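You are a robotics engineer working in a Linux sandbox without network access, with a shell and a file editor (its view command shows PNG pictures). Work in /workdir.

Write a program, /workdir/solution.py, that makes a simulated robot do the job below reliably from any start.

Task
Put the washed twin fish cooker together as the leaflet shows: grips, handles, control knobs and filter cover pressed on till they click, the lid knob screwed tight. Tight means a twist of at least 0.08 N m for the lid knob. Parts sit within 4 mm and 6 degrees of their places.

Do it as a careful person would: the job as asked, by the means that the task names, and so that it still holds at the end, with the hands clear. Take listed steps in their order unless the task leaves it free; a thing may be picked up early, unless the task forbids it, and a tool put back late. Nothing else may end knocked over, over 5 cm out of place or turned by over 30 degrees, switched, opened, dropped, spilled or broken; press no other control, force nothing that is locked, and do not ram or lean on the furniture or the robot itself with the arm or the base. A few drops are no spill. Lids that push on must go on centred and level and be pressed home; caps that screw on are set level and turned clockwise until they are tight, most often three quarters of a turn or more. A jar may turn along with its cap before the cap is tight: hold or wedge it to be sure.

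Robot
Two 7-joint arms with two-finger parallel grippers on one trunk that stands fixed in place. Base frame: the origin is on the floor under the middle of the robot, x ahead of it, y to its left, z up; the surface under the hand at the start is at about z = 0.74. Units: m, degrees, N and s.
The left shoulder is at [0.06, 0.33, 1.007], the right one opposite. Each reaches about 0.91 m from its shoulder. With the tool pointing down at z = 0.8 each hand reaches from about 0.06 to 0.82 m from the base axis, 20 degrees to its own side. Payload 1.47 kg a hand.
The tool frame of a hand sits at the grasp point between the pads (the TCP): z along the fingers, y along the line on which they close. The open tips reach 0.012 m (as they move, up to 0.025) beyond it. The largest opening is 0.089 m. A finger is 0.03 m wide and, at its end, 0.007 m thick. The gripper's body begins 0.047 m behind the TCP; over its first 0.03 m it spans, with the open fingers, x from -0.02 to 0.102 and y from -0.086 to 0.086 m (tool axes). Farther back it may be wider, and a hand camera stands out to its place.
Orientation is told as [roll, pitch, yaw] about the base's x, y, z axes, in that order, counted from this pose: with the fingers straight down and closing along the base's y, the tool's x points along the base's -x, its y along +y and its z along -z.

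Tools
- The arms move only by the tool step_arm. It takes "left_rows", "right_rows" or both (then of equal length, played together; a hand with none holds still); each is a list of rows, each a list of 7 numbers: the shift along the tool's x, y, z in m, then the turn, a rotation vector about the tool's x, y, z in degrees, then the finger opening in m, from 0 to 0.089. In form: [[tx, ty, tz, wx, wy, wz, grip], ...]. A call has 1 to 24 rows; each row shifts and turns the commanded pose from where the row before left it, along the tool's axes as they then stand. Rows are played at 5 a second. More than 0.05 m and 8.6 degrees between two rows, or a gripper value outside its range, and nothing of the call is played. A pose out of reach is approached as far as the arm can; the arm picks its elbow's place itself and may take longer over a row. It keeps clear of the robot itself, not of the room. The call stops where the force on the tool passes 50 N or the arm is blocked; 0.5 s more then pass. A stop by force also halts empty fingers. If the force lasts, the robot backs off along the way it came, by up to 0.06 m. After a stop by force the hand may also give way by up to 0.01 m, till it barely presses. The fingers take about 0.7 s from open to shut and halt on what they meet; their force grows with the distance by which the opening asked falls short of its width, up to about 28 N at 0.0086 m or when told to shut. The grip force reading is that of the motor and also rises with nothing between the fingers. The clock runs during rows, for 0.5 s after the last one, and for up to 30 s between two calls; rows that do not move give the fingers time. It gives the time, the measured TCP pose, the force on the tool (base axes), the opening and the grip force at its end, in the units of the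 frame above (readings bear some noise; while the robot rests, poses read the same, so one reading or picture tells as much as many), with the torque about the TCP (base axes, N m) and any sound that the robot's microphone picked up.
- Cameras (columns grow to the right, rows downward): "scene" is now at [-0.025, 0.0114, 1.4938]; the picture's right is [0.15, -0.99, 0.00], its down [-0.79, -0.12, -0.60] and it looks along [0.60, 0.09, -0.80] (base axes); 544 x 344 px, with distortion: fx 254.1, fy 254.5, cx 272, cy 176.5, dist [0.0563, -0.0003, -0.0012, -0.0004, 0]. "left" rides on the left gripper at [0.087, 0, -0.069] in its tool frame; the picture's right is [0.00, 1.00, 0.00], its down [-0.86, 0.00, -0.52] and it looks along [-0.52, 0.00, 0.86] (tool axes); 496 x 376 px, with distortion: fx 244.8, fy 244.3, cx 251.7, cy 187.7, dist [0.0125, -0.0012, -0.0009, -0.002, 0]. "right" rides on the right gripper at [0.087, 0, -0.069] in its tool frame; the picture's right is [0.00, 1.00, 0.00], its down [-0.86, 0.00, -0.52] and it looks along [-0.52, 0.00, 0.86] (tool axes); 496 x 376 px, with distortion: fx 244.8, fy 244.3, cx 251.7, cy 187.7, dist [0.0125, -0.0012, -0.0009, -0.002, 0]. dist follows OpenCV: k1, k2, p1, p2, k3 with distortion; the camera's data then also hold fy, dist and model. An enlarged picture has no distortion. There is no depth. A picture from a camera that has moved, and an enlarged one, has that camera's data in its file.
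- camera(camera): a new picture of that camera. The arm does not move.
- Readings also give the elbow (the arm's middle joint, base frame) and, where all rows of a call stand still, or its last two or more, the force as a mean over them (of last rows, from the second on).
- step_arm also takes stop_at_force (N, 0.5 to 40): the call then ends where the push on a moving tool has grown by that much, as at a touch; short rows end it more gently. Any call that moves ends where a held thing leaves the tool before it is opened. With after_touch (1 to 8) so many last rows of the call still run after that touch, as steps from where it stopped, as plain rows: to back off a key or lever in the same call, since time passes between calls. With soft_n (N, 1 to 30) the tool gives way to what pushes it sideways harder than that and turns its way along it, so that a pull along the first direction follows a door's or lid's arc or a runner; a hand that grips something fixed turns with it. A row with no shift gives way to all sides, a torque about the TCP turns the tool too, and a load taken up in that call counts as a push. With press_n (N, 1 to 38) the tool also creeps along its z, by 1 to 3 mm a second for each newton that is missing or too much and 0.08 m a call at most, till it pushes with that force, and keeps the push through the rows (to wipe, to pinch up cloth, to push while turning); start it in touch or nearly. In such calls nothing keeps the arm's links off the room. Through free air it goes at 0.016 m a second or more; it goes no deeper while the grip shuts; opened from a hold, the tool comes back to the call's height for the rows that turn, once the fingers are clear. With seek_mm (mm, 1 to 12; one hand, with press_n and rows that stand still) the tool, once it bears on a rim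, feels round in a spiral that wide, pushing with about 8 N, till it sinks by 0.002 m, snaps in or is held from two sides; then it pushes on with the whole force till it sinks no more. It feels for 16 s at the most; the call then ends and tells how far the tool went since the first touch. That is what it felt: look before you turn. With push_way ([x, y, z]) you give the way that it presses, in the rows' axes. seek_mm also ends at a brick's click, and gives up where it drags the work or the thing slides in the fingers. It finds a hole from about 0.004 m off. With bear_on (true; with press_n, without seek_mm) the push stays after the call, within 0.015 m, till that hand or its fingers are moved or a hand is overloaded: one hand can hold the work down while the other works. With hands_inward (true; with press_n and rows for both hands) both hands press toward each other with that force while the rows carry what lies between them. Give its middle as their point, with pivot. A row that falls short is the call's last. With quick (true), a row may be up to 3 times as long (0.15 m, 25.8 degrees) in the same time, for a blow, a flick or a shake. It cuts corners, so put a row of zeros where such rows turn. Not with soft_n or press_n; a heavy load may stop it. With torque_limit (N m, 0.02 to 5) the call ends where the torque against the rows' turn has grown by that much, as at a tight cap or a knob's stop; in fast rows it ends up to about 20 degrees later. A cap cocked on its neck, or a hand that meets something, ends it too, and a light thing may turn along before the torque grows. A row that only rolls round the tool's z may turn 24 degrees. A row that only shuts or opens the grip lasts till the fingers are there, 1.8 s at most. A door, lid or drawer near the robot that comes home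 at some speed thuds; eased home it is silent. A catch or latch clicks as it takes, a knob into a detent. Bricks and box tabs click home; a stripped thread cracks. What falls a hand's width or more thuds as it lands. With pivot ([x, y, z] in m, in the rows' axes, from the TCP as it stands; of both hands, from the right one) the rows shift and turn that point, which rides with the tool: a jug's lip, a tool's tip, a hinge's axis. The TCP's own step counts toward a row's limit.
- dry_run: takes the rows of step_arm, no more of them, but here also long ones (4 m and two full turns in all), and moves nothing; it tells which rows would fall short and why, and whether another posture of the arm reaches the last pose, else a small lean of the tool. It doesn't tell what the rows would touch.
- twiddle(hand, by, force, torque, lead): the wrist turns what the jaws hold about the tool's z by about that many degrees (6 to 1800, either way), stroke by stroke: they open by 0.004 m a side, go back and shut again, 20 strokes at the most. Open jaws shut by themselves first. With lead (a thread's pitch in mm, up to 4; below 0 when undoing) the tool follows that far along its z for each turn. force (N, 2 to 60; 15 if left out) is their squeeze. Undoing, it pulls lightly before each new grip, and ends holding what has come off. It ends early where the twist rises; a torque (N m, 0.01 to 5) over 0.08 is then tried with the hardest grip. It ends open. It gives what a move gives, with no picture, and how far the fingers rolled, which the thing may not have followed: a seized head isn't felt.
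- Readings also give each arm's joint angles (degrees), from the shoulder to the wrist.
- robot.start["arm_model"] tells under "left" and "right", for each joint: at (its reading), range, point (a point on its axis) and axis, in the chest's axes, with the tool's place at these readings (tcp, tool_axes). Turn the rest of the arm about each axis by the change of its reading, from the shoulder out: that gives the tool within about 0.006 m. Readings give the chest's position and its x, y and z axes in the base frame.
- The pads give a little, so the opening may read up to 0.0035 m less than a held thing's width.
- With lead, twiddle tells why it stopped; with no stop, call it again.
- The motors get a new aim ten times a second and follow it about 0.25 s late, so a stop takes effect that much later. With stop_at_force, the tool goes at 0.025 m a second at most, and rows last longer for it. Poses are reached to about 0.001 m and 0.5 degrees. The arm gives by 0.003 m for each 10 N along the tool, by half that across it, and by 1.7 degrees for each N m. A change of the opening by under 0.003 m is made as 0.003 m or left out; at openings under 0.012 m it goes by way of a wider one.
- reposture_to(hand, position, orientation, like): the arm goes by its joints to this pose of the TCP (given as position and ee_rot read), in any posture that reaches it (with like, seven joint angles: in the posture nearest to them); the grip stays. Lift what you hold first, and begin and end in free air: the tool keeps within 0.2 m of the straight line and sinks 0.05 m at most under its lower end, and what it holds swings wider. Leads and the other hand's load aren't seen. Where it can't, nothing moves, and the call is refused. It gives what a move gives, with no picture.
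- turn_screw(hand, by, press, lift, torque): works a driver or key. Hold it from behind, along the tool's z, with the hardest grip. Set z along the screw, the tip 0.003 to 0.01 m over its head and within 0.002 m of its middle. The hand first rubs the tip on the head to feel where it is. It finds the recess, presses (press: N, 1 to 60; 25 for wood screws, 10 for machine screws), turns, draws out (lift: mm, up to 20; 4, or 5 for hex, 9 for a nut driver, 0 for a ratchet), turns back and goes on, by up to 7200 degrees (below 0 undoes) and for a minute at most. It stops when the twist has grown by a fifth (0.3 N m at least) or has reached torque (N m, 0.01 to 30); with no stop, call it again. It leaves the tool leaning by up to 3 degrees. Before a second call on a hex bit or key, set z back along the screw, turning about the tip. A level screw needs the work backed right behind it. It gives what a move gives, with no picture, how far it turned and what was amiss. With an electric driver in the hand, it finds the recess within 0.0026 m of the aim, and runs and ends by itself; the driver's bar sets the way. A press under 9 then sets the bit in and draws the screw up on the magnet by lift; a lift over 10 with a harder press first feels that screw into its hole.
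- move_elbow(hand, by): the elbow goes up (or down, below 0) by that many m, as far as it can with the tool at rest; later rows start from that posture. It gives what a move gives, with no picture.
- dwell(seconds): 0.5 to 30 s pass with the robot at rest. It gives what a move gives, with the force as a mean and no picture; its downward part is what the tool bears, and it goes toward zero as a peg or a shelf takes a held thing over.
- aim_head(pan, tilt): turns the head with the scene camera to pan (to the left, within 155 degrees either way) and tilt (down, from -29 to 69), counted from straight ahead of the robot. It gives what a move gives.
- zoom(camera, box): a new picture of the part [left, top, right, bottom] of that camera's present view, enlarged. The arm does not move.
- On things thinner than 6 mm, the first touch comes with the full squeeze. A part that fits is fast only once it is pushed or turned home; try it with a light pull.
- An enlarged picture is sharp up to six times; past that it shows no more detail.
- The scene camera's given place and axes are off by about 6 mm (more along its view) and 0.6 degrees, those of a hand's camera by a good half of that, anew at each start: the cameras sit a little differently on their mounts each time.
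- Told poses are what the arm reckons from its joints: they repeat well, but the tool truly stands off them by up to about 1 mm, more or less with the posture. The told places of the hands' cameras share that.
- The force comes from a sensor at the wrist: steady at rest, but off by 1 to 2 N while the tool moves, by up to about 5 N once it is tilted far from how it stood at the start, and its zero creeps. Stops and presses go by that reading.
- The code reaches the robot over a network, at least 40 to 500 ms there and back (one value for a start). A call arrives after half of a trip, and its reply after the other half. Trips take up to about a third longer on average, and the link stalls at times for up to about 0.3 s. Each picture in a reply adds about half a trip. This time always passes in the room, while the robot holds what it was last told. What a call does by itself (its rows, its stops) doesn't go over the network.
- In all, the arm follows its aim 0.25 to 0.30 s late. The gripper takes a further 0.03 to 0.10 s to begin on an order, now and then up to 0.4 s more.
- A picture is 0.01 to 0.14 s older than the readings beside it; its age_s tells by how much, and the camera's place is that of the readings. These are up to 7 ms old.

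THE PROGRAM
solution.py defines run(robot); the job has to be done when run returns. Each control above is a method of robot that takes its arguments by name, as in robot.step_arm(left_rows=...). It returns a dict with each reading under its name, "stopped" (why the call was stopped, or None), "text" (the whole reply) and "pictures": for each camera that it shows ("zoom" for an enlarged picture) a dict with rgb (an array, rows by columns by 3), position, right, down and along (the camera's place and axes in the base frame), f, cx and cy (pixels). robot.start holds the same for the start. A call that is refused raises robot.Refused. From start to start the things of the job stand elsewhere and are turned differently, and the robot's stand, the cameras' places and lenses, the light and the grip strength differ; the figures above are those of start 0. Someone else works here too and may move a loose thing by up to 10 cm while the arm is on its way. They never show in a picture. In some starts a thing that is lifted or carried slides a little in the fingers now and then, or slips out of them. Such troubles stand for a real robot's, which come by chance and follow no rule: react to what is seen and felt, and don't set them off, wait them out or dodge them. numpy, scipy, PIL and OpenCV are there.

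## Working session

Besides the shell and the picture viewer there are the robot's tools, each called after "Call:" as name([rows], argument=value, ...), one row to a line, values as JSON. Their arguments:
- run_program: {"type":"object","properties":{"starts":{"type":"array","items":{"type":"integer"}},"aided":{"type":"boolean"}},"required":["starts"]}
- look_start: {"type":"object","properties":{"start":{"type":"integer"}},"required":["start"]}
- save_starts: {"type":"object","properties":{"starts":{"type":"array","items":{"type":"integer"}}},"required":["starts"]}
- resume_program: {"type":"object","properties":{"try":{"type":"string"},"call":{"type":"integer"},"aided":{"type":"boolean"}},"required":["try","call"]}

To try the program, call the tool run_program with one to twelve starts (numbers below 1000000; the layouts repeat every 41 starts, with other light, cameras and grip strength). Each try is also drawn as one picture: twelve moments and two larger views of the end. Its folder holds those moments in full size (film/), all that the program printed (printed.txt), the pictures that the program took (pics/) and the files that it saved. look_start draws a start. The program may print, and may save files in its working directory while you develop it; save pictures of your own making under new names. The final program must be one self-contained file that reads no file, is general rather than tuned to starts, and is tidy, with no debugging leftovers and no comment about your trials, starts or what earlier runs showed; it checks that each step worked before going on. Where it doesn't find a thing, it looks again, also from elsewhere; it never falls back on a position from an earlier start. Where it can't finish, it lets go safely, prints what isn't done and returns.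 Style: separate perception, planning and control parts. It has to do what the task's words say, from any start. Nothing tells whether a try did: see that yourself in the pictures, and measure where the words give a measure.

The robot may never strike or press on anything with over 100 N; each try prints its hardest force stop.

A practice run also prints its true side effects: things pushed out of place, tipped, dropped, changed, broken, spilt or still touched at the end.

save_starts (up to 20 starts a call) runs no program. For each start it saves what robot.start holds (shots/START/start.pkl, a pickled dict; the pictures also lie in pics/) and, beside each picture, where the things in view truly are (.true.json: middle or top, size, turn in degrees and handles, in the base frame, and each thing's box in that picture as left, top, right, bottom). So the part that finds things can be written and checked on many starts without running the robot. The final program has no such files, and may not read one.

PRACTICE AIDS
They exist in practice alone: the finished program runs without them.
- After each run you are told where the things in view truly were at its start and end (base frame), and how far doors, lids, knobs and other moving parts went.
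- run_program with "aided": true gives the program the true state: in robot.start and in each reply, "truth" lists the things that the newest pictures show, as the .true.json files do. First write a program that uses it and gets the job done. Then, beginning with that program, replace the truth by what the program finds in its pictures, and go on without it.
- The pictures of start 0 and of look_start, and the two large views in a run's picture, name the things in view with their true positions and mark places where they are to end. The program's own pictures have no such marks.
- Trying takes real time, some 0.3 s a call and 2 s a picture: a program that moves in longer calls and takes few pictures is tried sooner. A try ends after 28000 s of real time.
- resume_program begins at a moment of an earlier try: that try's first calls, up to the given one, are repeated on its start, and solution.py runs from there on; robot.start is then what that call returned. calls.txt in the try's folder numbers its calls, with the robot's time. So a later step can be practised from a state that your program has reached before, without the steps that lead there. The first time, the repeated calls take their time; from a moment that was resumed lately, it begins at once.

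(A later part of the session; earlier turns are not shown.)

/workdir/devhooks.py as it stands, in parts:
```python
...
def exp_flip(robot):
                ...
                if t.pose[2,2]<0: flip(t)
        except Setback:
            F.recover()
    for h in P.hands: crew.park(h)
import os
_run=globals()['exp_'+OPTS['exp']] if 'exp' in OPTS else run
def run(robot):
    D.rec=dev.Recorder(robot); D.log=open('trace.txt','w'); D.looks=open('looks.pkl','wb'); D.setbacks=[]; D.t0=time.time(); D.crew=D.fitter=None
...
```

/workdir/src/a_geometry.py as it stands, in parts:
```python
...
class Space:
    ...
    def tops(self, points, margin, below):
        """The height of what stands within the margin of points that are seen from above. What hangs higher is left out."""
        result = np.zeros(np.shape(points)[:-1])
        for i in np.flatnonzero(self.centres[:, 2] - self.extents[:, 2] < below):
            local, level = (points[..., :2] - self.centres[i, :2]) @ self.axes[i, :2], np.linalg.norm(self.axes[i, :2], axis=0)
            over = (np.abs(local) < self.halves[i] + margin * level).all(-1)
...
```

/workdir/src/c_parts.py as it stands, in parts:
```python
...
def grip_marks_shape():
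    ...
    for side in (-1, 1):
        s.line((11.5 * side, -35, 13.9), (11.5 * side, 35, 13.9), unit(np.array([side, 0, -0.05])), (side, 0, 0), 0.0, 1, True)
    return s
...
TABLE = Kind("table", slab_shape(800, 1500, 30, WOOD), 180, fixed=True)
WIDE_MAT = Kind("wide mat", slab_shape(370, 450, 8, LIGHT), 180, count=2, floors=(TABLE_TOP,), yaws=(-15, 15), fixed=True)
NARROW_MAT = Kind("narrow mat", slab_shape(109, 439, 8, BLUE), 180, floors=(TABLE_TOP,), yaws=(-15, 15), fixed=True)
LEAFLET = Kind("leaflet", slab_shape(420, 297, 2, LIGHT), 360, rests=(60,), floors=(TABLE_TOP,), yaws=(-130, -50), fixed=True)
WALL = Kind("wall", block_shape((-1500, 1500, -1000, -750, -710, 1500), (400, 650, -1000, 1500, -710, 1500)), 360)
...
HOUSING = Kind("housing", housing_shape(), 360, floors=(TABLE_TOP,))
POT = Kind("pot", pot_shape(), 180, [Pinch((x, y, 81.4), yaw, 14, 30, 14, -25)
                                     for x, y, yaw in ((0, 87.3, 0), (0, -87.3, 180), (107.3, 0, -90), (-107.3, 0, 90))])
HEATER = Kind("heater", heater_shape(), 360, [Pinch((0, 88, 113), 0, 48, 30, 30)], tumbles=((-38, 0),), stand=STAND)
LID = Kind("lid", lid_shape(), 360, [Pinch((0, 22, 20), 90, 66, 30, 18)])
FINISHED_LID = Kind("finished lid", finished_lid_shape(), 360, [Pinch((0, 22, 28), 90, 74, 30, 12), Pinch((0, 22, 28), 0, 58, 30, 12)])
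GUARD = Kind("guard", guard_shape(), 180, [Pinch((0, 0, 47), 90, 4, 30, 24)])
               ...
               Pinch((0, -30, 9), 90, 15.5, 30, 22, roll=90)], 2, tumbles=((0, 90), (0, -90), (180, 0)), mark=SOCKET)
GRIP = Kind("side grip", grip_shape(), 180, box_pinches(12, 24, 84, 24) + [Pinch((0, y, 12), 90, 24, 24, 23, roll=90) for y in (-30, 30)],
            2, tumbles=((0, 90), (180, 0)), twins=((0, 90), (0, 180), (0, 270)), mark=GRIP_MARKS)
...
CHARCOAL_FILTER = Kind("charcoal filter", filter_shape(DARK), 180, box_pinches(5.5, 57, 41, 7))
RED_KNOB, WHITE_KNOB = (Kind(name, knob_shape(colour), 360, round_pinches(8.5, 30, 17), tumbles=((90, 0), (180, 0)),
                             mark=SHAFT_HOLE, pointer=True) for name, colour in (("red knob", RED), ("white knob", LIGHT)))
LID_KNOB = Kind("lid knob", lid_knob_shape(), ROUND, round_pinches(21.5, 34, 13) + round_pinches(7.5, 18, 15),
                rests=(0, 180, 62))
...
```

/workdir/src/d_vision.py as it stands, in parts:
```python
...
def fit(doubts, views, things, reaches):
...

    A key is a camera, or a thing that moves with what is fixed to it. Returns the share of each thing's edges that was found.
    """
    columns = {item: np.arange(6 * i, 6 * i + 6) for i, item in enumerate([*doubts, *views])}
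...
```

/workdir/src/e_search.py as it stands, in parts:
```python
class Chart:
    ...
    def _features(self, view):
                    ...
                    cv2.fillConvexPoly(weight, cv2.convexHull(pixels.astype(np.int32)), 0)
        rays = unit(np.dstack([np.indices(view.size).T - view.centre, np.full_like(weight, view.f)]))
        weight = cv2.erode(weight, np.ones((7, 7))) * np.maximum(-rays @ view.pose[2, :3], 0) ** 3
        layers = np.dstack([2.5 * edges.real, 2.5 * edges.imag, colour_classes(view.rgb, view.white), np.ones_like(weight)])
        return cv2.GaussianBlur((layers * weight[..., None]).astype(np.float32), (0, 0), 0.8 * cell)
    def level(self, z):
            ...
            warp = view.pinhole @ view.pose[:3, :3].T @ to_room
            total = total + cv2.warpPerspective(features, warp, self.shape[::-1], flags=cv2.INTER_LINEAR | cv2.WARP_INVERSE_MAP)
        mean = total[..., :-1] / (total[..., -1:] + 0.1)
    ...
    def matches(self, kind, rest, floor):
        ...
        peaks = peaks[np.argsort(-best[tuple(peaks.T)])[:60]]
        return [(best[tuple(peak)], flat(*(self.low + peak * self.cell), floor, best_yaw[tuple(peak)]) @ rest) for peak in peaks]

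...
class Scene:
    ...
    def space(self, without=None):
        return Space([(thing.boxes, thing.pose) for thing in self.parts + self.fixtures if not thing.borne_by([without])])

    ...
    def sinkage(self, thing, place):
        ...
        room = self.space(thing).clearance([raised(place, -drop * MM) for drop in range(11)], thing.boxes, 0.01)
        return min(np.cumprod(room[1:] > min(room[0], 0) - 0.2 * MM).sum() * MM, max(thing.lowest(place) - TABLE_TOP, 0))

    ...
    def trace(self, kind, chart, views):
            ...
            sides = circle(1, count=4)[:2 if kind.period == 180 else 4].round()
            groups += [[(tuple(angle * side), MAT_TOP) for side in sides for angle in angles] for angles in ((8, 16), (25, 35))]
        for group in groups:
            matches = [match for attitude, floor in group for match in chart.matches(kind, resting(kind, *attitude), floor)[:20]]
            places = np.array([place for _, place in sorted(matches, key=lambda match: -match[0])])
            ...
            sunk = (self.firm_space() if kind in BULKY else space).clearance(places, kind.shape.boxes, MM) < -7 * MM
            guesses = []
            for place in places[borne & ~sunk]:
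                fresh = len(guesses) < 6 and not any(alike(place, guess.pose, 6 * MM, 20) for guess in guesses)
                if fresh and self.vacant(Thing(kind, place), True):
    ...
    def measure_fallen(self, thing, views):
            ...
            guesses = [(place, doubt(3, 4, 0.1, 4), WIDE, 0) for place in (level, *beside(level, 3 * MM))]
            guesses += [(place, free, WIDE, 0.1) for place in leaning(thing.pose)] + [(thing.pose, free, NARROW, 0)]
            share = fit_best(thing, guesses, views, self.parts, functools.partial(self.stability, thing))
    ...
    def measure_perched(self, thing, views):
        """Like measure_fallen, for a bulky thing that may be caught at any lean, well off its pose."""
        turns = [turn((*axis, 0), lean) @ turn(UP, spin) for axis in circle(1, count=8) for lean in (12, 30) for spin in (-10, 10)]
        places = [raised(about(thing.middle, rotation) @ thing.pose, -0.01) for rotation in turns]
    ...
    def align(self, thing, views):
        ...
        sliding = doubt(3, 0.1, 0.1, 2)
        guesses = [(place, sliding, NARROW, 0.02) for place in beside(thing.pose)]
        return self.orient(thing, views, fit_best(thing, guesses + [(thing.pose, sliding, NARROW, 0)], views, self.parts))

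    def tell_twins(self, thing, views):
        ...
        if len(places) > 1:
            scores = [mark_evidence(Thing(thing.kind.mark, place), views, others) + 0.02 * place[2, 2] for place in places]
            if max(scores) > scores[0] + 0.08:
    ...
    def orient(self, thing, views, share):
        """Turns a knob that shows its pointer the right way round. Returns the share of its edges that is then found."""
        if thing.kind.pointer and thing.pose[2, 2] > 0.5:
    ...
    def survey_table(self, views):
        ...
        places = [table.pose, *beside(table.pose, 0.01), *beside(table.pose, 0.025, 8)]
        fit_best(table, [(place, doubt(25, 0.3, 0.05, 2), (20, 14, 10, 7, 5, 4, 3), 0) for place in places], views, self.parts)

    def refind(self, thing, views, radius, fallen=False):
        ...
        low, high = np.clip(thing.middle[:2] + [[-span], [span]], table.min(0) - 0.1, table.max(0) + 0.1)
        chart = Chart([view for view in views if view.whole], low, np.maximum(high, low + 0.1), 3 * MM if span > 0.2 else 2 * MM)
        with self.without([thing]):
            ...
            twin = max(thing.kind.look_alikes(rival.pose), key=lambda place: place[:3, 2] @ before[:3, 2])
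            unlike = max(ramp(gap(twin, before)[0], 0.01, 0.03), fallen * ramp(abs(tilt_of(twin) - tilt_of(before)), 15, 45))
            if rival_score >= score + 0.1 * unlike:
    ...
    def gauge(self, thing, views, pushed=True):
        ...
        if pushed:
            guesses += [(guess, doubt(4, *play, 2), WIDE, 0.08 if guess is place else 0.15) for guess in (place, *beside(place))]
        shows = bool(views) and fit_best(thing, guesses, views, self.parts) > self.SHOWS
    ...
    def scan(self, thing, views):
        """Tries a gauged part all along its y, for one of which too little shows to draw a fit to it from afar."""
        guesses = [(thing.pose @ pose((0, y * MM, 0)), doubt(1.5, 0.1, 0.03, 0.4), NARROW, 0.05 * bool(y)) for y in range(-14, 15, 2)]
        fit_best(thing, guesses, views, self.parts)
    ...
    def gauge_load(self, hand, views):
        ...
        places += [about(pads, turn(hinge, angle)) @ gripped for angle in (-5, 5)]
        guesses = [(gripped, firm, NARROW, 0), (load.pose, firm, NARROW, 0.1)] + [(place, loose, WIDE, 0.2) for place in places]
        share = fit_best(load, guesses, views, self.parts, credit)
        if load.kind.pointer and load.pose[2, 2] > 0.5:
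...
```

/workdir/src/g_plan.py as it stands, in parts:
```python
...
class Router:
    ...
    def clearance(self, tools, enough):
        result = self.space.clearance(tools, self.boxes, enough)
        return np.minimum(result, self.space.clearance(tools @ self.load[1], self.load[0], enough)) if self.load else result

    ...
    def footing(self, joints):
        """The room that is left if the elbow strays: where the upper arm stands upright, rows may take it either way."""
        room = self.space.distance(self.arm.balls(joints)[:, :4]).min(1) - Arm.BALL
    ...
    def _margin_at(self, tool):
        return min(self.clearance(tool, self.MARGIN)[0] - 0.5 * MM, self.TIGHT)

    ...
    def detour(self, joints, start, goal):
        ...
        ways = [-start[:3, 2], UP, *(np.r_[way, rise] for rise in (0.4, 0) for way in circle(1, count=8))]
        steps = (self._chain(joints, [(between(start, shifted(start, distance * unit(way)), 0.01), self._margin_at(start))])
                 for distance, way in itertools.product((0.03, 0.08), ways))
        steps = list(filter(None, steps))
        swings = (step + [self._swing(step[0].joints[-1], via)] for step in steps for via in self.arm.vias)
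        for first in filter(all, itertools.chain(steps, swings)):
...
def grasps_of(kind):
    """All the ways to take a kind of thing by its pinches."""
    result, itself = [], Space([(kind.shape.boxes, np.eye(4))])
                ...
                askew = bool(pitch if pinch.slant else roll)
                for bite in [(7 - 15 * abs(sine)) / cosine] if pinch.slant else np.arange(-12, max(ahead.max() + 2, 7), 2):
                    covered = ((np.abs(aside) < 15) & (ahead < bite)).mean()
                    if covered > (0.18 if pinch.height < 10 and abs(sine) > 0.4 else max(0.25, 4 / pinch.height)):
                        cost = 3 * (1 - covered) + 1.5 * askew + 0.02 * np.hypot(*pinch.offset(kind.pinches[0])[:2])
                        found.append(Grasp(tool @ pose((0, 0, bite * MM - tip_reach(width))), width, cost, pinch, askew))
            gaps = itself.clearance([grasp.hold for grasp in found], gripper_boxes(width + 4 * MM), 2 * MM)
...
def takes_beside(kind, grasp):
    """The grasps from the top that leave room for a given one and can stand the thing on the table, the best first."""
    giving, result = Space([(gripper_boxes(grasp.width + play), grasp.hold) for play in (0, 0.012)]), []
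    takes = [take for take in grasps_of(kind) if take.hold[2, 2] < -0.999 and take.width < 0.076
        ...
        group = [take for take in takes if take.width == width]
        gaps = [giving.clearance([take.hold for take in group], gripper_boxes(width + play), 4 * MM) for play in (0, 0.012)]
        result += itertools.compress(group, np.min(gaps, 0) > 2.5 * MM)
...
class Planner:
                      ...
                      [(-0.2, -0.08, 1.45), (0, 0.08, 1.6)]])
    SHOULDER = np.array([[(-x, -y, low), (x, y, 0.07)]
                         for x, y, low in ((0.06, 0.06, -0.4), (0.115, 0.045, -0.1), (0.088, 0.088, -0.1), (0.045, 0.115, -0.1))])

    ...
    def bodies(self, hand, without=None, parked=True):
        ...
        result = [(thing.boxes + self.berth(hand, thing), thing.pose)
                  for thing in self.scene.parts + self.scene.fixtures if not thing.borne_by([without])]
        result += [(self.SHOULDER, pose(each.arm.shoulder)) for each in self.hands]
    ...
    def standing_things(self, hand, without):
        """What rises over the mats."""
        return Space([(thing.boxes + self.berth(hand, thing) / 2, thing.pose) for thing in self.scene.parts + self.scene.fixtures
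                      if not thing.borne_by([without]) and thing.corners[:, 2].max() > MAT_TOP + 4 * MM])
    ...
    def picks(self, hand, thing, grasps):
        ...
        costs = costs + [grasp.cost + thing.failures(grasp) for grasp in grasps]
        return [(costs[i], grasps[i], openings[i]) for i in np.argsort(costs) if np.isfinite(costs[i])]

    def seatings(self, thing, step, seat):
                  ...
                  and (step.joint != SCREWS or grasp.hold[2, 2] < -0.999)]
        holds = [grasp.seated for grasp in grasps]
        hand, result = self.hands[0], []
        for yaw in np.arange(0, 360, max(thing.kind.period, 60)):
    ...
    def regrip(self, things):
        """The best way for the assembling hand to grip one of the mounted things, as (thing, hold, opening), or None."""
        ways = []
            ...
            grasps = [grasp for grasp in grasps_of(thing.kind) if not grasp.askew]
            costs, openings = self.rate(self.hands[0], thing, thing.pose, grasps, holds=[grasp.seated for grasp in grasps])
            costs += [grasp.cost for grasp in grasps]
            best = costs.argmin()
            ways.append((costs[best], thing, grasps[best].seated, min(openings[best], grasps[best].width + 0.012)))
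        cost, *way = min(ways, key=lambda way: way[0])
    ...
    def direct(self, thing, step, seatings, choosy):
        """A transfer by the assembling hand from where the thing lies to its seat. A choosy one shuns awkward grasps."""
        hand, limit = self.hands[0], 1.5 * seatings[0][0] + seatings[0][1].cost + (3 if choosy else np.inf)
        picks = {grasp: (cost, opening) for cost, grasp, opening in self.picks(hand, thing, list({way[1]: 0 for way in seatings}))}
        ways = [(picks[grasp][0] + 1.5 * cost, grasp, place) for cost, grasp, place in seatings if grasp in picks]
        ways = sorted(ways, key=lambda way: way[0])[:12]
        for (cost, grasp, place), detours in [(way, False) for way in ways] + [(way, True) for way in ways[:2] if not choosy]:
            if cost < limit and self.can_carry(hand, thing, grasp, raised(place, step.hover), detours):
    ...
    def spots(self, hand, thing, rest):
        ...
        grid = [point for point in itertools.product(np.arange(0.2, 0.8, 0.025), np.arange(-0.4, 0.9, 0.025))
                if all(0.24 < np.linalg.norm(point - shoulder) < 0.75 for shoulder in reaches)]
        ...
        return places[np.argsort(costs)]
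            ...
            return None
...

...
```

```bash
cd /workdir; cp -r src old/src_046pre; cd tmp; cat > e51.py <<'E'
exec(open('/workdir/tmp/ed.py').read())
def wrap(k,line_part,at,indent):
    """break the line containing line_part just before `at`"""
    L=open(F[k]).read().split('\n'); idx=[i for i,l in enumerate(L) if line_part in l and len(l)>120]; assert len(idx)==1,(k,line_part,len(idx))
    l=L[idx[0]]; p=l.rindex(at)
    if isinstance(indent,str): indent=l.index(indent)+len(indent)
    L[idx[0]]=l[:p].rstrip()+'\n'+' '*indent+l[p:]
    open(F[k],'w').write('\n'.join(L))
sub('a','"""The height of what stands within the margin of points that are seen from above. What hangs higher is left out."""','"""The height of what stands within the margin of points seen from above. What hangs higher is left out."""')
sub('a','''local, level = (points[..., :2] - self.centres[i, :2]) @ self.axes[i, :2], np.linalg.norm(self.axes[i, :2], axis=0)''','''local = (points[..., :2] - self.centres[i, :2]) @ self.axes[i, :2]
            level = np.linalg.norm(self.axes[i, :2], axis=0)''')
wrap('c','s.line((11.5 * side','(side, 0, 0), 0.0','s.line(')
wrap('c','WIDE_MAT = ','yaws=','Kind(')
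wrap('c','LEAFLET = ','yaws=','Kind(')
sub('c','''POT = Kind("pot", pot_shape(), 180, [Pinch((x, y, 81.4), yaw, 14, 30, 14, -25)
                                     for x, y, yaw in ((0, 87.3, 0), (0, -87.3, 180), (107.3, 0, -90), (-107.3, 0, 90))])''','''POT = Kind("pot", pot_shape(), 180,
           [Pinch((x, y, 81.4), yaw, 14, 30, 14, -25)
            for x, y, yaw in ((0, 87.3, 0), (0, -87.3, 180), (107.3, 0, -90), (-107.3, 0, 90))])''')
wrap('c','FINISHED_LID = ','[Pinch(','Kind(')
wrap('c','GRIP = Kind','box_pinches(12','Kind(')
sub('c','''RED_KNOB, WHITE_KNOB = (Kind(name, knob_shape(colour), 360, round_pinches(8.5, 30, 17), tumbles=((90, 0), (180, 0)),
                             mark=SHAFT_HOLE, pointer=True) for name, colour in (("red knob", RED), ("white knob", LIGHT)))''','''RED_KNOB, WHITE_KNOB = (Kind(name, knob_shape(colour), 360, round_pinches(8.5, 30, 17), tumbles=((90, 0), (180, 0)),
                             mark=SHAFT_HOLE, pointer=True)
                        for name, colour in (("red knob", RED), ("white knob", LIGHT)))''')
sub('d',"is fixed to it. Returns the share of each thing's edges that was found.","is fixed to it.\n    Returns the share of each thing's edges that was found.")
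wrap('e','layers = np.dstack','np.ones_like','dstack([')
wrap('e','cv2.warpPerspective','flags=','warpPerspective(')
wrap('e','return [(best[tuple(peak)]','for peak in','return [')
wrap('e','return Space([(thing.boxes, thing.pose) for thing in self.parts','if not thing','Space([')
wrap('e','return min(np.cumprod','max(thing.lowest','return min(')
wrap('e','groups += [[(tuple','for angles in','groups += [')
wrap('e','matches = [match for','for match in','matches = [')
wrap('e','turns = [turn((*axis','for axis in','turns = [')
sub('e','''        guesses = [(place, sliding, NARROW, 0.02) for place in beside(thing.pose)]
        return self.orient(thing, views, fit_best(thing, guesses + [(thing.pose, sliding, NARROW, 0)], views, self.parts))''','''        guesses = [(place, sliding, NARROW, 0.02) for place in beside(thing.pose)] + [(thing.pose, sliding, NARROW, 0)]
        return self.orient(thing, views, fit_best(thing, guesses, views, self.parts))''')
wrap('e','scores = [mark_evidence','for place in','scores = [')
sub('e','"""Turns a knob that shows its pointer the right way round. Returns the share of its edges that is then found."""','"""Turns a knob that shows its pointer the right way round. Returns the share of its edges then found."""')
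sub('e','''        fit_best(table, [(place, doubt(25, 0.3, 0.05, 2), (20, 14, 10, 7, 5, 4, 3), 0) for place in places], views, self.parts)''','''        guesses = [(place, doubt(25, 0.3, 0.05, 2), (20, 14, 10, 7, 5, 4, 3), 0) for place in places]
        fit_best(table, guesses, views, self.parts)''')
sub('e','''        chart = Chart([view for view in views if view.whole], low, np.maximum(high, low + 0.1), 3 * MM if span > 0.2 else 2 * MM)''','''        cell = 3 * MM if span > 0.2 else 2 * MM
        chart = Chart([view for view in views if view.whole], low, np.maximum(high, low + 0.1), cell)''')
wrap('e','unlike = max(','fallen * ramp','unlike = max(')
wrap('e','guesses += [(guess, doubt(4','for guess in','guesses += [')
wrap('e','guesses = [(thing.pose @ pose((0, y','for y in','guesses = [')
sub('e','''(load.pose, firm, NARROW, 0.1)] + [(place, loose, WIDE, 0.2) for place in places]''','''(load.pose, firm, NARROW, 0.1)]
        guesses += [(place, loose, WIDE, 0.2) for place in places]''')
sub('g','''        return np.minimum(result, self.space.clearance(tools @ self.load[1], self.load[0], enough)) if self.load else result''','''        if self.load:
            result = np.minimum(result, self.space.clearance(tools @ self.load[1], self.load[0], enough))
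        return result''')
sub('g','"""The room that is left if the elbow strays: where the upper arm stands upright, rows may take it either way."""','"""The room that is left if the elbow strays: with the upper arm upright, rows may take it either way."""')
sub('g','''        steps = (self._chain(joints, [(between(start, shifted(start, distance * unit(way)), 0.01), self._margin_at(start))])
                 for distance, way in itertools.product((0.03, 0.08), ways))
        steps = list(filter(None, steps))
''','''        lines = (between(start, shifted(start, distance * unit(way)), 0.01)
                 for distance, way in itertools.product((0.03, 0.08), ways))
        steps = list(filter(None, (self._chain(joints, [(line, self._margin_at(start))]) for line in lines)))
''')
sub('g','''                for bite in [(7 - 15 * abs(sine)) / cosine] if pinch.slant else np.arange(-12, max(ahead.max() + 2, 7), 2):
                    covered = ((np.abs(aside) < 15) & (ahead < bite)).mean()
                    if covered > (0.18 if pinch.height < 10 and abs(sine) > 0.4 else max(0.25, 4 / pinch.height)):
''','''                least = 0.18 if pinch.height < 10 and abs(sine) > 0.4 else max(0.25, 4 / pinch.height)
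                deepest = max(ahead.max() + 2, 7)
                for bite in [(7 - 15 * abs(sine)) / cosine] if pinch.slant else np.arange(-12, deepest, 2):
                    covered = ((np.abs(aside) < 15) & (ahead < bite)).mean()
                    if covered > least:
''')
sub('g','''                        found.append(Grasp(tool @ pose((0, 0, bite * MM - tip_reach(width))), width, cost, pinch, askew))''','''                        hold = tool @ pose((0, 0, bite * MM - tip_reach(width)))
                        found.append(Grasp(hold, width, cost, pinch, askew))''')
sub('g','''    """All the ways to take a kind of thing by its pinches."""''','''    """All the ways to take a kind of thing by its pinches. A thin one may be nipped with the pads' corners."""''')
wrap('g','gaps = [giving.clearance','for play in','gaps = [')
sub('g','''    SHOULDER = np.array([[(-x, -y, low), (x, y, 0.07)]
                         for x, y, low in ((0.06, 0.06, -0.4), (0.115, 0.045, -0.1), (0.088, 0.088, -0.1), (0.045, 0.115, -0.1))])''','''    SHOULDER = np.array([[(-x, -y, low), (x, y, 0.07)] for x, y, low in
                         ((0.06, 0.06, -0.4), (0.115, 0.045, -0.1), (0.088, 0.088, -0.1), (0.045, 0.115, -0.1))])''')
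wrap('g','return Space([(thing.boxes + self.berth(hand, thing) / 2','for thing in','Space([')
sub('g','"""The best way for the assembling hand to grip one of the mounted things, as (thing, hold, opening), or None."""','"""The assembling hand\'s best grip on one of the mounted things, as (thing, hold, opening), or None."""')
sub('g','''            costs, openings = self.rate(self.hands[0], thing, thing.pose, grasps, holds=[grasp.seated for grasp in grasps])''','''            holds = [grasp.seated for grasp in grasps]
            costs, openings = self.rate(self.hands[0], thing, thing.pose, grasps, holds=holds)''')
sub('g','thing, grasps[best].seated, min(','thing, holds[best], min(')
sub('g','"""A transfer by the assembling hand from where the thing lies to its seat. A choosy one shuns awkward grasps."""','"""A transfer by the assembling hand straight to the seat. A choosy one shuns awkward grasps and detours."""')
sub('g','''        picks = {grasp: (cost, opening) for cost, grasp, opening in self.picks(hand, thing, list({way[1]: 0 for way in seatings}))}''','''        grasps = list(dict.fromkeys(grasp for _, grasp, _ in seatings))
        picks = {grasp: (cost, opening) for cost, grasp, opening in self.picks(hand, thing, grasps)}''')
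sub('g','''        for (cost, grasp, place), detours in [(way, False) for way in ways] + [(way, True) for way in ways[:2] if not choosy]:''','''        attempts = [(*way, False) for way in ways] + [(*way, True) for way in ways[:2] if not choosy]
        for cost, grasp, place, detours in attempts:''')
wrap('g','+ sum(3 * ramp(np.linalg.norm(places','for shoulder in','+ sum(')
sub('g','for grasp in {way[1]: 0 for way in seatings}','for grasp in dict.fromkeys(grasp for _, grasp, _ in seatings)')
wrap('g','return self.staging(hand, thing, picks, np.eye(4), onward[:30]','lambda:','self.staging(')
wrap('g','onward = [grasp for grasp in grasps_of(thing.kind) if grasp.hold','if grasp.hold[2, 2] <','onward = [')
sub('g','"""How the thing can slide on what it lies on, as (heading, length, place), first to where it is open all round."""','"""How the thing can slide on what it lies on, as (heading, length, place), to the most open places first."""')
sub('g','''        floor = max(around.tops(thing.middle[None], 0, thing.bottom + 4 * MM)[0].clip(None, thing.bottom + 8 * MM), TABLE_TOP)''','''        below = around.tops(thing.middle[None], 0, thing.bottom + 4 * MM)[0]
        floor = max(min(below, thing.bottom + 8 * MM), TABLE_TOP)''')
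sub('h','''        return pose(self.read("position"), Rotation.from_euler("xyz", self.read("ee_rot"), degrees=True).as_matrix()) @ DOWN''','''        rotation = Rotation.from_euler("xyz", self.read("ee_rot"), degrees=True).as_matrix()
        return pose(self.read("position"), rotation) @ DOWN''')
fn('h','Hand.swing','''
    def swing(self, goal, posture):
        """Goes by the joints, in parts short enough for the tool to stay near the straight line."""
        halfway = (self.joints + posture) / 2
        middle, ends = self.arm.tools(halfway)[0], np.array([self.pose[:3, 3], goal[:3, 3]])
        divisible = np.abs(posture - self.joints).max() > 20
        near_line = np.linalg.norm(middle[:3, 3] - ends.mean(0)) < 0.15 and middle[2, 3] > ends[:, 2].min() - 0.03
        if near_line or not divisible:
            try:
                reply = self.link.call("reposture_to", hand=self.side, position=goal[:3, 3].tolist(),
                                       orientation=roll_pitch_yaw((goal @ DOWN)[:3, :3]), like=posture.tolist())
            except Refusal:
                if not divisible:
                    raise
            else:
                if reply["stopped"]:
                    raise Setback(f"the {self.side} arm was halted: {reply['stopped']}")
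                return
        self.swing(middle, halfway)
        self.swing(goal, posture)
''')
sub('h','raise Setback(f"the {self.side} hand was {stopped}")','raise Setback(f"the {self.side} arm was halted: {stopped}")')
sub('h','''        return View(picture, self.camera, self.pose, [(gripper_boxes(self.width)[:9] + np.array([[-2], [2]]) * MM, self.pose)])''','''        fingers = gripper_boxes(self.width)[:9] + np.array([[-2], [2]]) * MM
        return View(picture, self.camera, self.pose, [(fingers, self.pose)])''')
sub('h','''class Link:
''','''class Refusal(Setback):
    """A call that the robot hasn't carried out."""


class Link:
''')
sub('h','''    def call(self, tool, **arguments):
        """Makes a call. A part has clicked from when it snaps on till when it pops off."""
        self.readings = getattr(self.robot, tool)(**arguments)
''','''    def _ask(self, tool, **arguments):
        try:
            return getattr(self.robot, tool)(**arguments)
        except self.robot.Refused as refusal:
            raise Refusal(f"{tool} was refused: {refusal}") from refusal

    def call(self, tool, **arguments):
        """Makes a call. A part has clicked from when it snaps on till when it pops off."""
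        self.readings = self._ask(tool, **arguments)
''')
sub('h','self.robot.camera(camera=camera)','self._ask("camera", camera=camera)')
sub('h','self.robot.zoom(camera=camera, box=box)','self._ask("zoom", camera=camera, box=box)')
sub('i','''        for shift, rise, lean in ((0, 0, 28), (0.05 * aside, 0, 28), (0, 0.06, 28), (0.1 * aside, 0, 28), (0.04 * aside, 0.12, 28),
                                  (0.16 * aside, 0, 28), (0.09 * out, 0.06, 10), (0.16 * out, 0.06, 0)):''','''        for shift, rise, lean in ((0, 0, 28), (0.05 * aside, 0, 28), (0, 0.06, 28), (0.1 * aside, 0, 28),
                                  (0.04 * aside, 0.12, 28), (0.16 * aside, 0, 28), (0.09 * out, 0.06, 10),
                                  (0.16 * out, 0.06, 0)):''')
sub('i','"""A whole view straight down from a point and one that is enlarged to the points, if the camera can get there."""','"""A whole view down from a point and one that is enlarged to the points, if the camera can get there."""')
sub('i','"""Adds views of the housing from all round, fits the cameras along with the parts, and seeks doubtful ones anew."""','"""Adds views round the housing, fits the cameras along with the parts, and seeks doubtful parts anew."""')
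sub('i','''                plan = self.planner.standing(hand, lid, picks, LID_BACK_ON, self.planner.seatings(lid, LID_BACK_ON, seat))''','''                seatings = self.planner.seatings(lid, LID_BACK_ON, seat)
                plan = self.planner.standing(hand, lid, picks, LID_BACK_ON, seatings)''')
sub('i','"""Finds the cooker and a loose thing anew. A bulky one comes first, since it may lie on the cooker and hide it."""','"""Finds the cooker and a loose thing anew. A bulky one comes first, since it may lie on the cooker."""')
sub('i','"""Shifts the parts that lie loose in the cooker to the middles of their seats, as far as they can be gripped."""','"""Shifts the parts that lie loose in the cooker to the middles of their seats, where they can be gripped."""')
sub('i','''            except Setback:
                troubles[thing] += 1
                self.recover()
                if sum(troubles.values()) > 7:
                    raise
''','''            except Setback as trouble:
                troubles[thing] += 1
                self.recover()
                if sum(troubles.values()) > 7:
                    raise
                print(f"Trying the {thing.kind.name} again: {trouble}.")
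''')
sub('i','''        except Setback:
            self.recover()

    def lift_lid''','''        except Setback as trouble:
            print(f"A correction was left out: {trouble}.")
            self.recover()

    def lift_lid''')
fn('i','run','''
def assemble(lookout, fitter):
    """Follows the leaflet. If the guard has been jolted under the lid, the lid comes off and goes on again."""
    lookout.survey()
    for step in STEPS:
        fitter.mount(step)
    for _ in range(2):
        if lookout.jolted:
            print("The baskets have slid under the lid: lifting it to check the guard.")
            lookout.jolted = False
            fitter.lift_lid()
            fitter.mount(LID_BACK_ON)


def run(robot):
    crew = Crew(robot)
    lookout = Lookout(crew)
    fitter = Fitter(crew, lookout)
    try:
        assemble(lookout, fitter)
        print("All parts are mounted.")
    except Exception as trouble:
        print(f"Stopped: {trouble}. Not mounted:", ", ".join(step.part.name for step in STEPS[len(fitter.mounted):]))
        with contextlib.suppress(Setback):
            fitter.recover()
    for part in fitter.mounted:
        if not alike(part.pose, part.due, 4 * MM, 6):
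            print(f"The {part.kind.name} is off its place.")
    for hand in crew.planner.hands:
        with contextlib.suppress(Setback):
            crew.park(hand)
''')
E
python e51.py; cd ..; awk 'length>120 {print substr(FILENAME,5,1) ":" FNR ": " $0}' src/*.py; grep -n "class Setback" -A3 src/*.py; python build.py final; grep -n "Refused\|hand was" devhooks.py src/*.py
```

```text
src/f_arm.py:8:class Setback(Exception):
src/f_arm.py-9-    """Something did not go as planned."""
src/f_arm.py-10-
src/f_arm.py-11-
3187 lines
src/h_control.py:32:        except self.robot.Refused as refusal:
```

```bash
cd /workdir/tmp; export OMP_NUM_THREADS=1 OPENBLAS_NUM_THREADS=1; grep -n "def calls" -A14 ../dev.py; cat > replay.py <<'E'
"""replay.py RUN: runs /workdir/solution.py on the recorded replies of a dev run, as long as the calls match"""
import sys,time,traceback; sys.path.insert(0,'/workdir'); import dev,cv2,numpy as np
C=dev.calls(sys.argv[1],False)
def dec(r):
    r=dict(r); r['pictures']={k:{**p,'rgb':cv2.imdecode(p['png'],1)} for k,p in r.get('pictures',{}).items() if 'png' in p}; r.pop('truth',None); return r
class Diverged(BaseException): pass
class Robot:
    class Refused(Exception): pass
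    def __init__(s): s.n=0; s.start=dec(C[0][2]); s.t0=time.time(); s.skips=0
    def __getattr__(s,name):
        def call(**kw):
            n=s.n+1
            if n>=len(C): raise Diverged('end')
            if C[n][0]!=name:
                s.skips+=1
                if s.skips>60: raise Diverged(f'{n}: {name} vs {C[n][0]}')
                if name=='step_arm':
                    m=s.n
                    while 'left_position' not in C[m][2]: m-=1
                    print(n,'extra step_arm'); return {**dec(C[m][2]),'stopped':None}
                if C[n][0]=='step_arm': s.n=n; print(n,'skipped step_arm'); return call(**kw)
                raise Diverged(f'{n}: {name} vs {C[n][0]}')
            s.n=n
            if n%50==0: print(n,round(time.time()-s.t0),flush=True)
            if not isinstance(C[n][2],dict) or 'refused' in C[n][2]: raise s.Refused('refused')
            return dec(C[n][2])
        return call
G={}; exec(compile(open('/workdir/solution.py').read(),'solution.py','exec'),G)
old=G['Fitter'].recover
def rec(self):
    if not isinstance(sys.exc_info()[1],G['Setback']): traceback.print_exc()
    old(self)
G['Fitter'].recover=rec
r=Robot()
try: G['run'](r)
except Diverged as e: print('DIVERGED',e)
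print('reached',r.n,'of',len(C))
E
(timeout 570 python replay.py 045_start27 > rp27.txt 2>&1 &); timeout 570 python replay.py 045_start31 > rp31.txt 2>&1; sleep 3; tail -n 22 rp27.txt rp31.txt
```

```text
25:def calls(run,decode=True):
26-    import cv2
27-    d=folder(run); out=[]
28-    with open(d+'/calls.pkl','rb') as f:
29-        while True:
30-            try: c=pickle.load(f)
31-            except EOFError: break
32-            if decode:
33-                for p in (c[2].get('pictures') or {}).values(): p['rgb']=cv2.imdecode(p.pop('png'),1)
34-            out.append(c)
35-    return out
==> rp27.txt <==
50 43
99 extra step_arm
100 93

==> rp31.txt <==
50 76
64 extra step_arm
64 extra step_arm
100 85
130 extra step_arm
130 extra step_arm
150 93
154 skipped step_arm
Trying the pot again: the left arm was halted: stopped in row 10 (left hand): the force on the tool changed by as much as was asked; the commanded pose now lies on the row's line, as far along as the tool got.
166 skipped step_arm
168 extra step_arm
DIVERGED 168: camera vs zoom
reached 167 of 874
```

```bash
cd /workdir/tmp; export OMP_NUM_THREADS=1 OPENBLAS_NUM_THREADS=1; cat rp27.txt; pkill -f replay.py; (timeout 500 python plantest.py 045_start21 > pt_a.txt 2>&1; timeout 200 python b2.py >> pt_a.txt 2>&1 ) & cat > b11.py <<'E'
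exec(open('/workdir/tmp/rp.py').read())
src=open('/workdir/src/i_job.py').read(); exec(src)
R=Run('045_start24')
tag,n,vs,sn=[l for l in R.looks if l[1]==688][0]; V=[R.view(v[0]) for v in vs]
before=[l for l in R.looks if l[1]<688][-1][3]
H,S,P=crew_at(R,688,sn)
class C: pass
c=C(); c.scene=S; c.left=H[0]; L=Lookout(c); it=iter(V)
L.put_eye=lambda h,e:True; H[0].look=lambda pts=None: next(it)
L.oversee(H[0],S.all(LID_KNOB)[0]); print('jolted',L.jolted,[(t.kind.name,terr(t,R.truth(688))) for t in S.parts if t.kind in (BASKET,HANDLE,LID,POT)])
print(P.regrip([S.all(BASKET)[0],S.all(HANDLE)[0]])[1:])
E
python b11.py; python b4.py; wait; cat pt_a.txt | cut -c1-170
```

```text
50 43
99 extra step_arm
100 93
150 102
200 113
jolted True [('pot', 'ERR(0.2 1.9 0.0)y-0.9t0/0'), ('lid', 'ERR(0.2 -0.0 -0.5)y0.0t0/0'), ('basket', 'ERR(1.0 -0.1 -0.1)y-0.1t0/0'), ('basket', 'ERR(0.5 -0.0 -0.1)y0.2t0/0'), ('handle', 'ERR(0.4 -0.3 -0.1)y0.4t0/0'), ('handle', 'ERR(0.9 -0.0 -0.1)y-0.2t0/0')]
[array([[ 3.44509285e-16,  1.00000000e+00,  0.00000000e+00,
         0.00000000e+00],
       [ 1.00000000e+00, -3.44509285e-16,  0.00000000e+00,
         4.50000000e-02],
       [ 0.00000000e+00,  0.00000000e+00, -1.00000000e+00,
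         2.82400000e-02],
       [ 0.00000000e+00,  0.00000000e+00,  0.00000000e+00,
         1.00000000e+00]]), np.float64(0.036000000000000004)]
Nudge left (521 -38 777)y-15t122 (615 -35 777)y-15t122 64.1
housing 0 0; pot 40 4; heater 484 204; lid 149 68; guard 734 504; basket 481 186; handle 4506 1410; filter cover 6552 3128; side grip 10636 3672; drip cup 4840 3016; charcoal filter 3040 1948; grease filter 3040 1948; red knob 2712 2280; white knob 2712 2280; lid knob 2444 2168; (648 -21 748)y-73t1
Transfer left False (18 0 28)y-0t175 0.041 0.063 (450 -75 748)y-30t0 2.0
21 l l+NOSKIM l l l ls+l ls+NOSKIM+l l30 l l l rs+NOSKIM+l ls+NOSKIM+l(43s) rs+l+DETOUR rs+l rs+l rs+l
Transfer left True (0 88 122)y180t180 (597 195 772)y-90t0 3.2
(378 523 763)y-89t38
0 96
Transfer left False (0 85 127)y-0t168 (425 525 767)y0t38 1.4
Transfer left True (0 88 122)y180t180 (597 195 772)y-90t0 0.5
(637 497 874)y114t180 (637 518 882)y114t180 [3. 5. 8. 8.]
(637 518 896)y114t180 (637 518 1014)y114t180 [ 8.  8.  8. 11. 12. 12. 12. 20. 30. 30.]
(645 500 1014)y113t180 (685 195 1014)y90t180 [30. 30. 23. 23. 23. 24. 30. 30. 30. 30. 30. 25. 24. 24. 25. 24.]
(685 195 1014)y90t180 (685 195 924)y90t180 [24. 22. 12.  9.  9.  9.  9.  5.]
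```

```bash
cd /workdir; rm -rf old/src_046pre; cp -r src old/src_046; python build.py final; cp solution.py old/solution_046.py
```

```text
3187 lines
```

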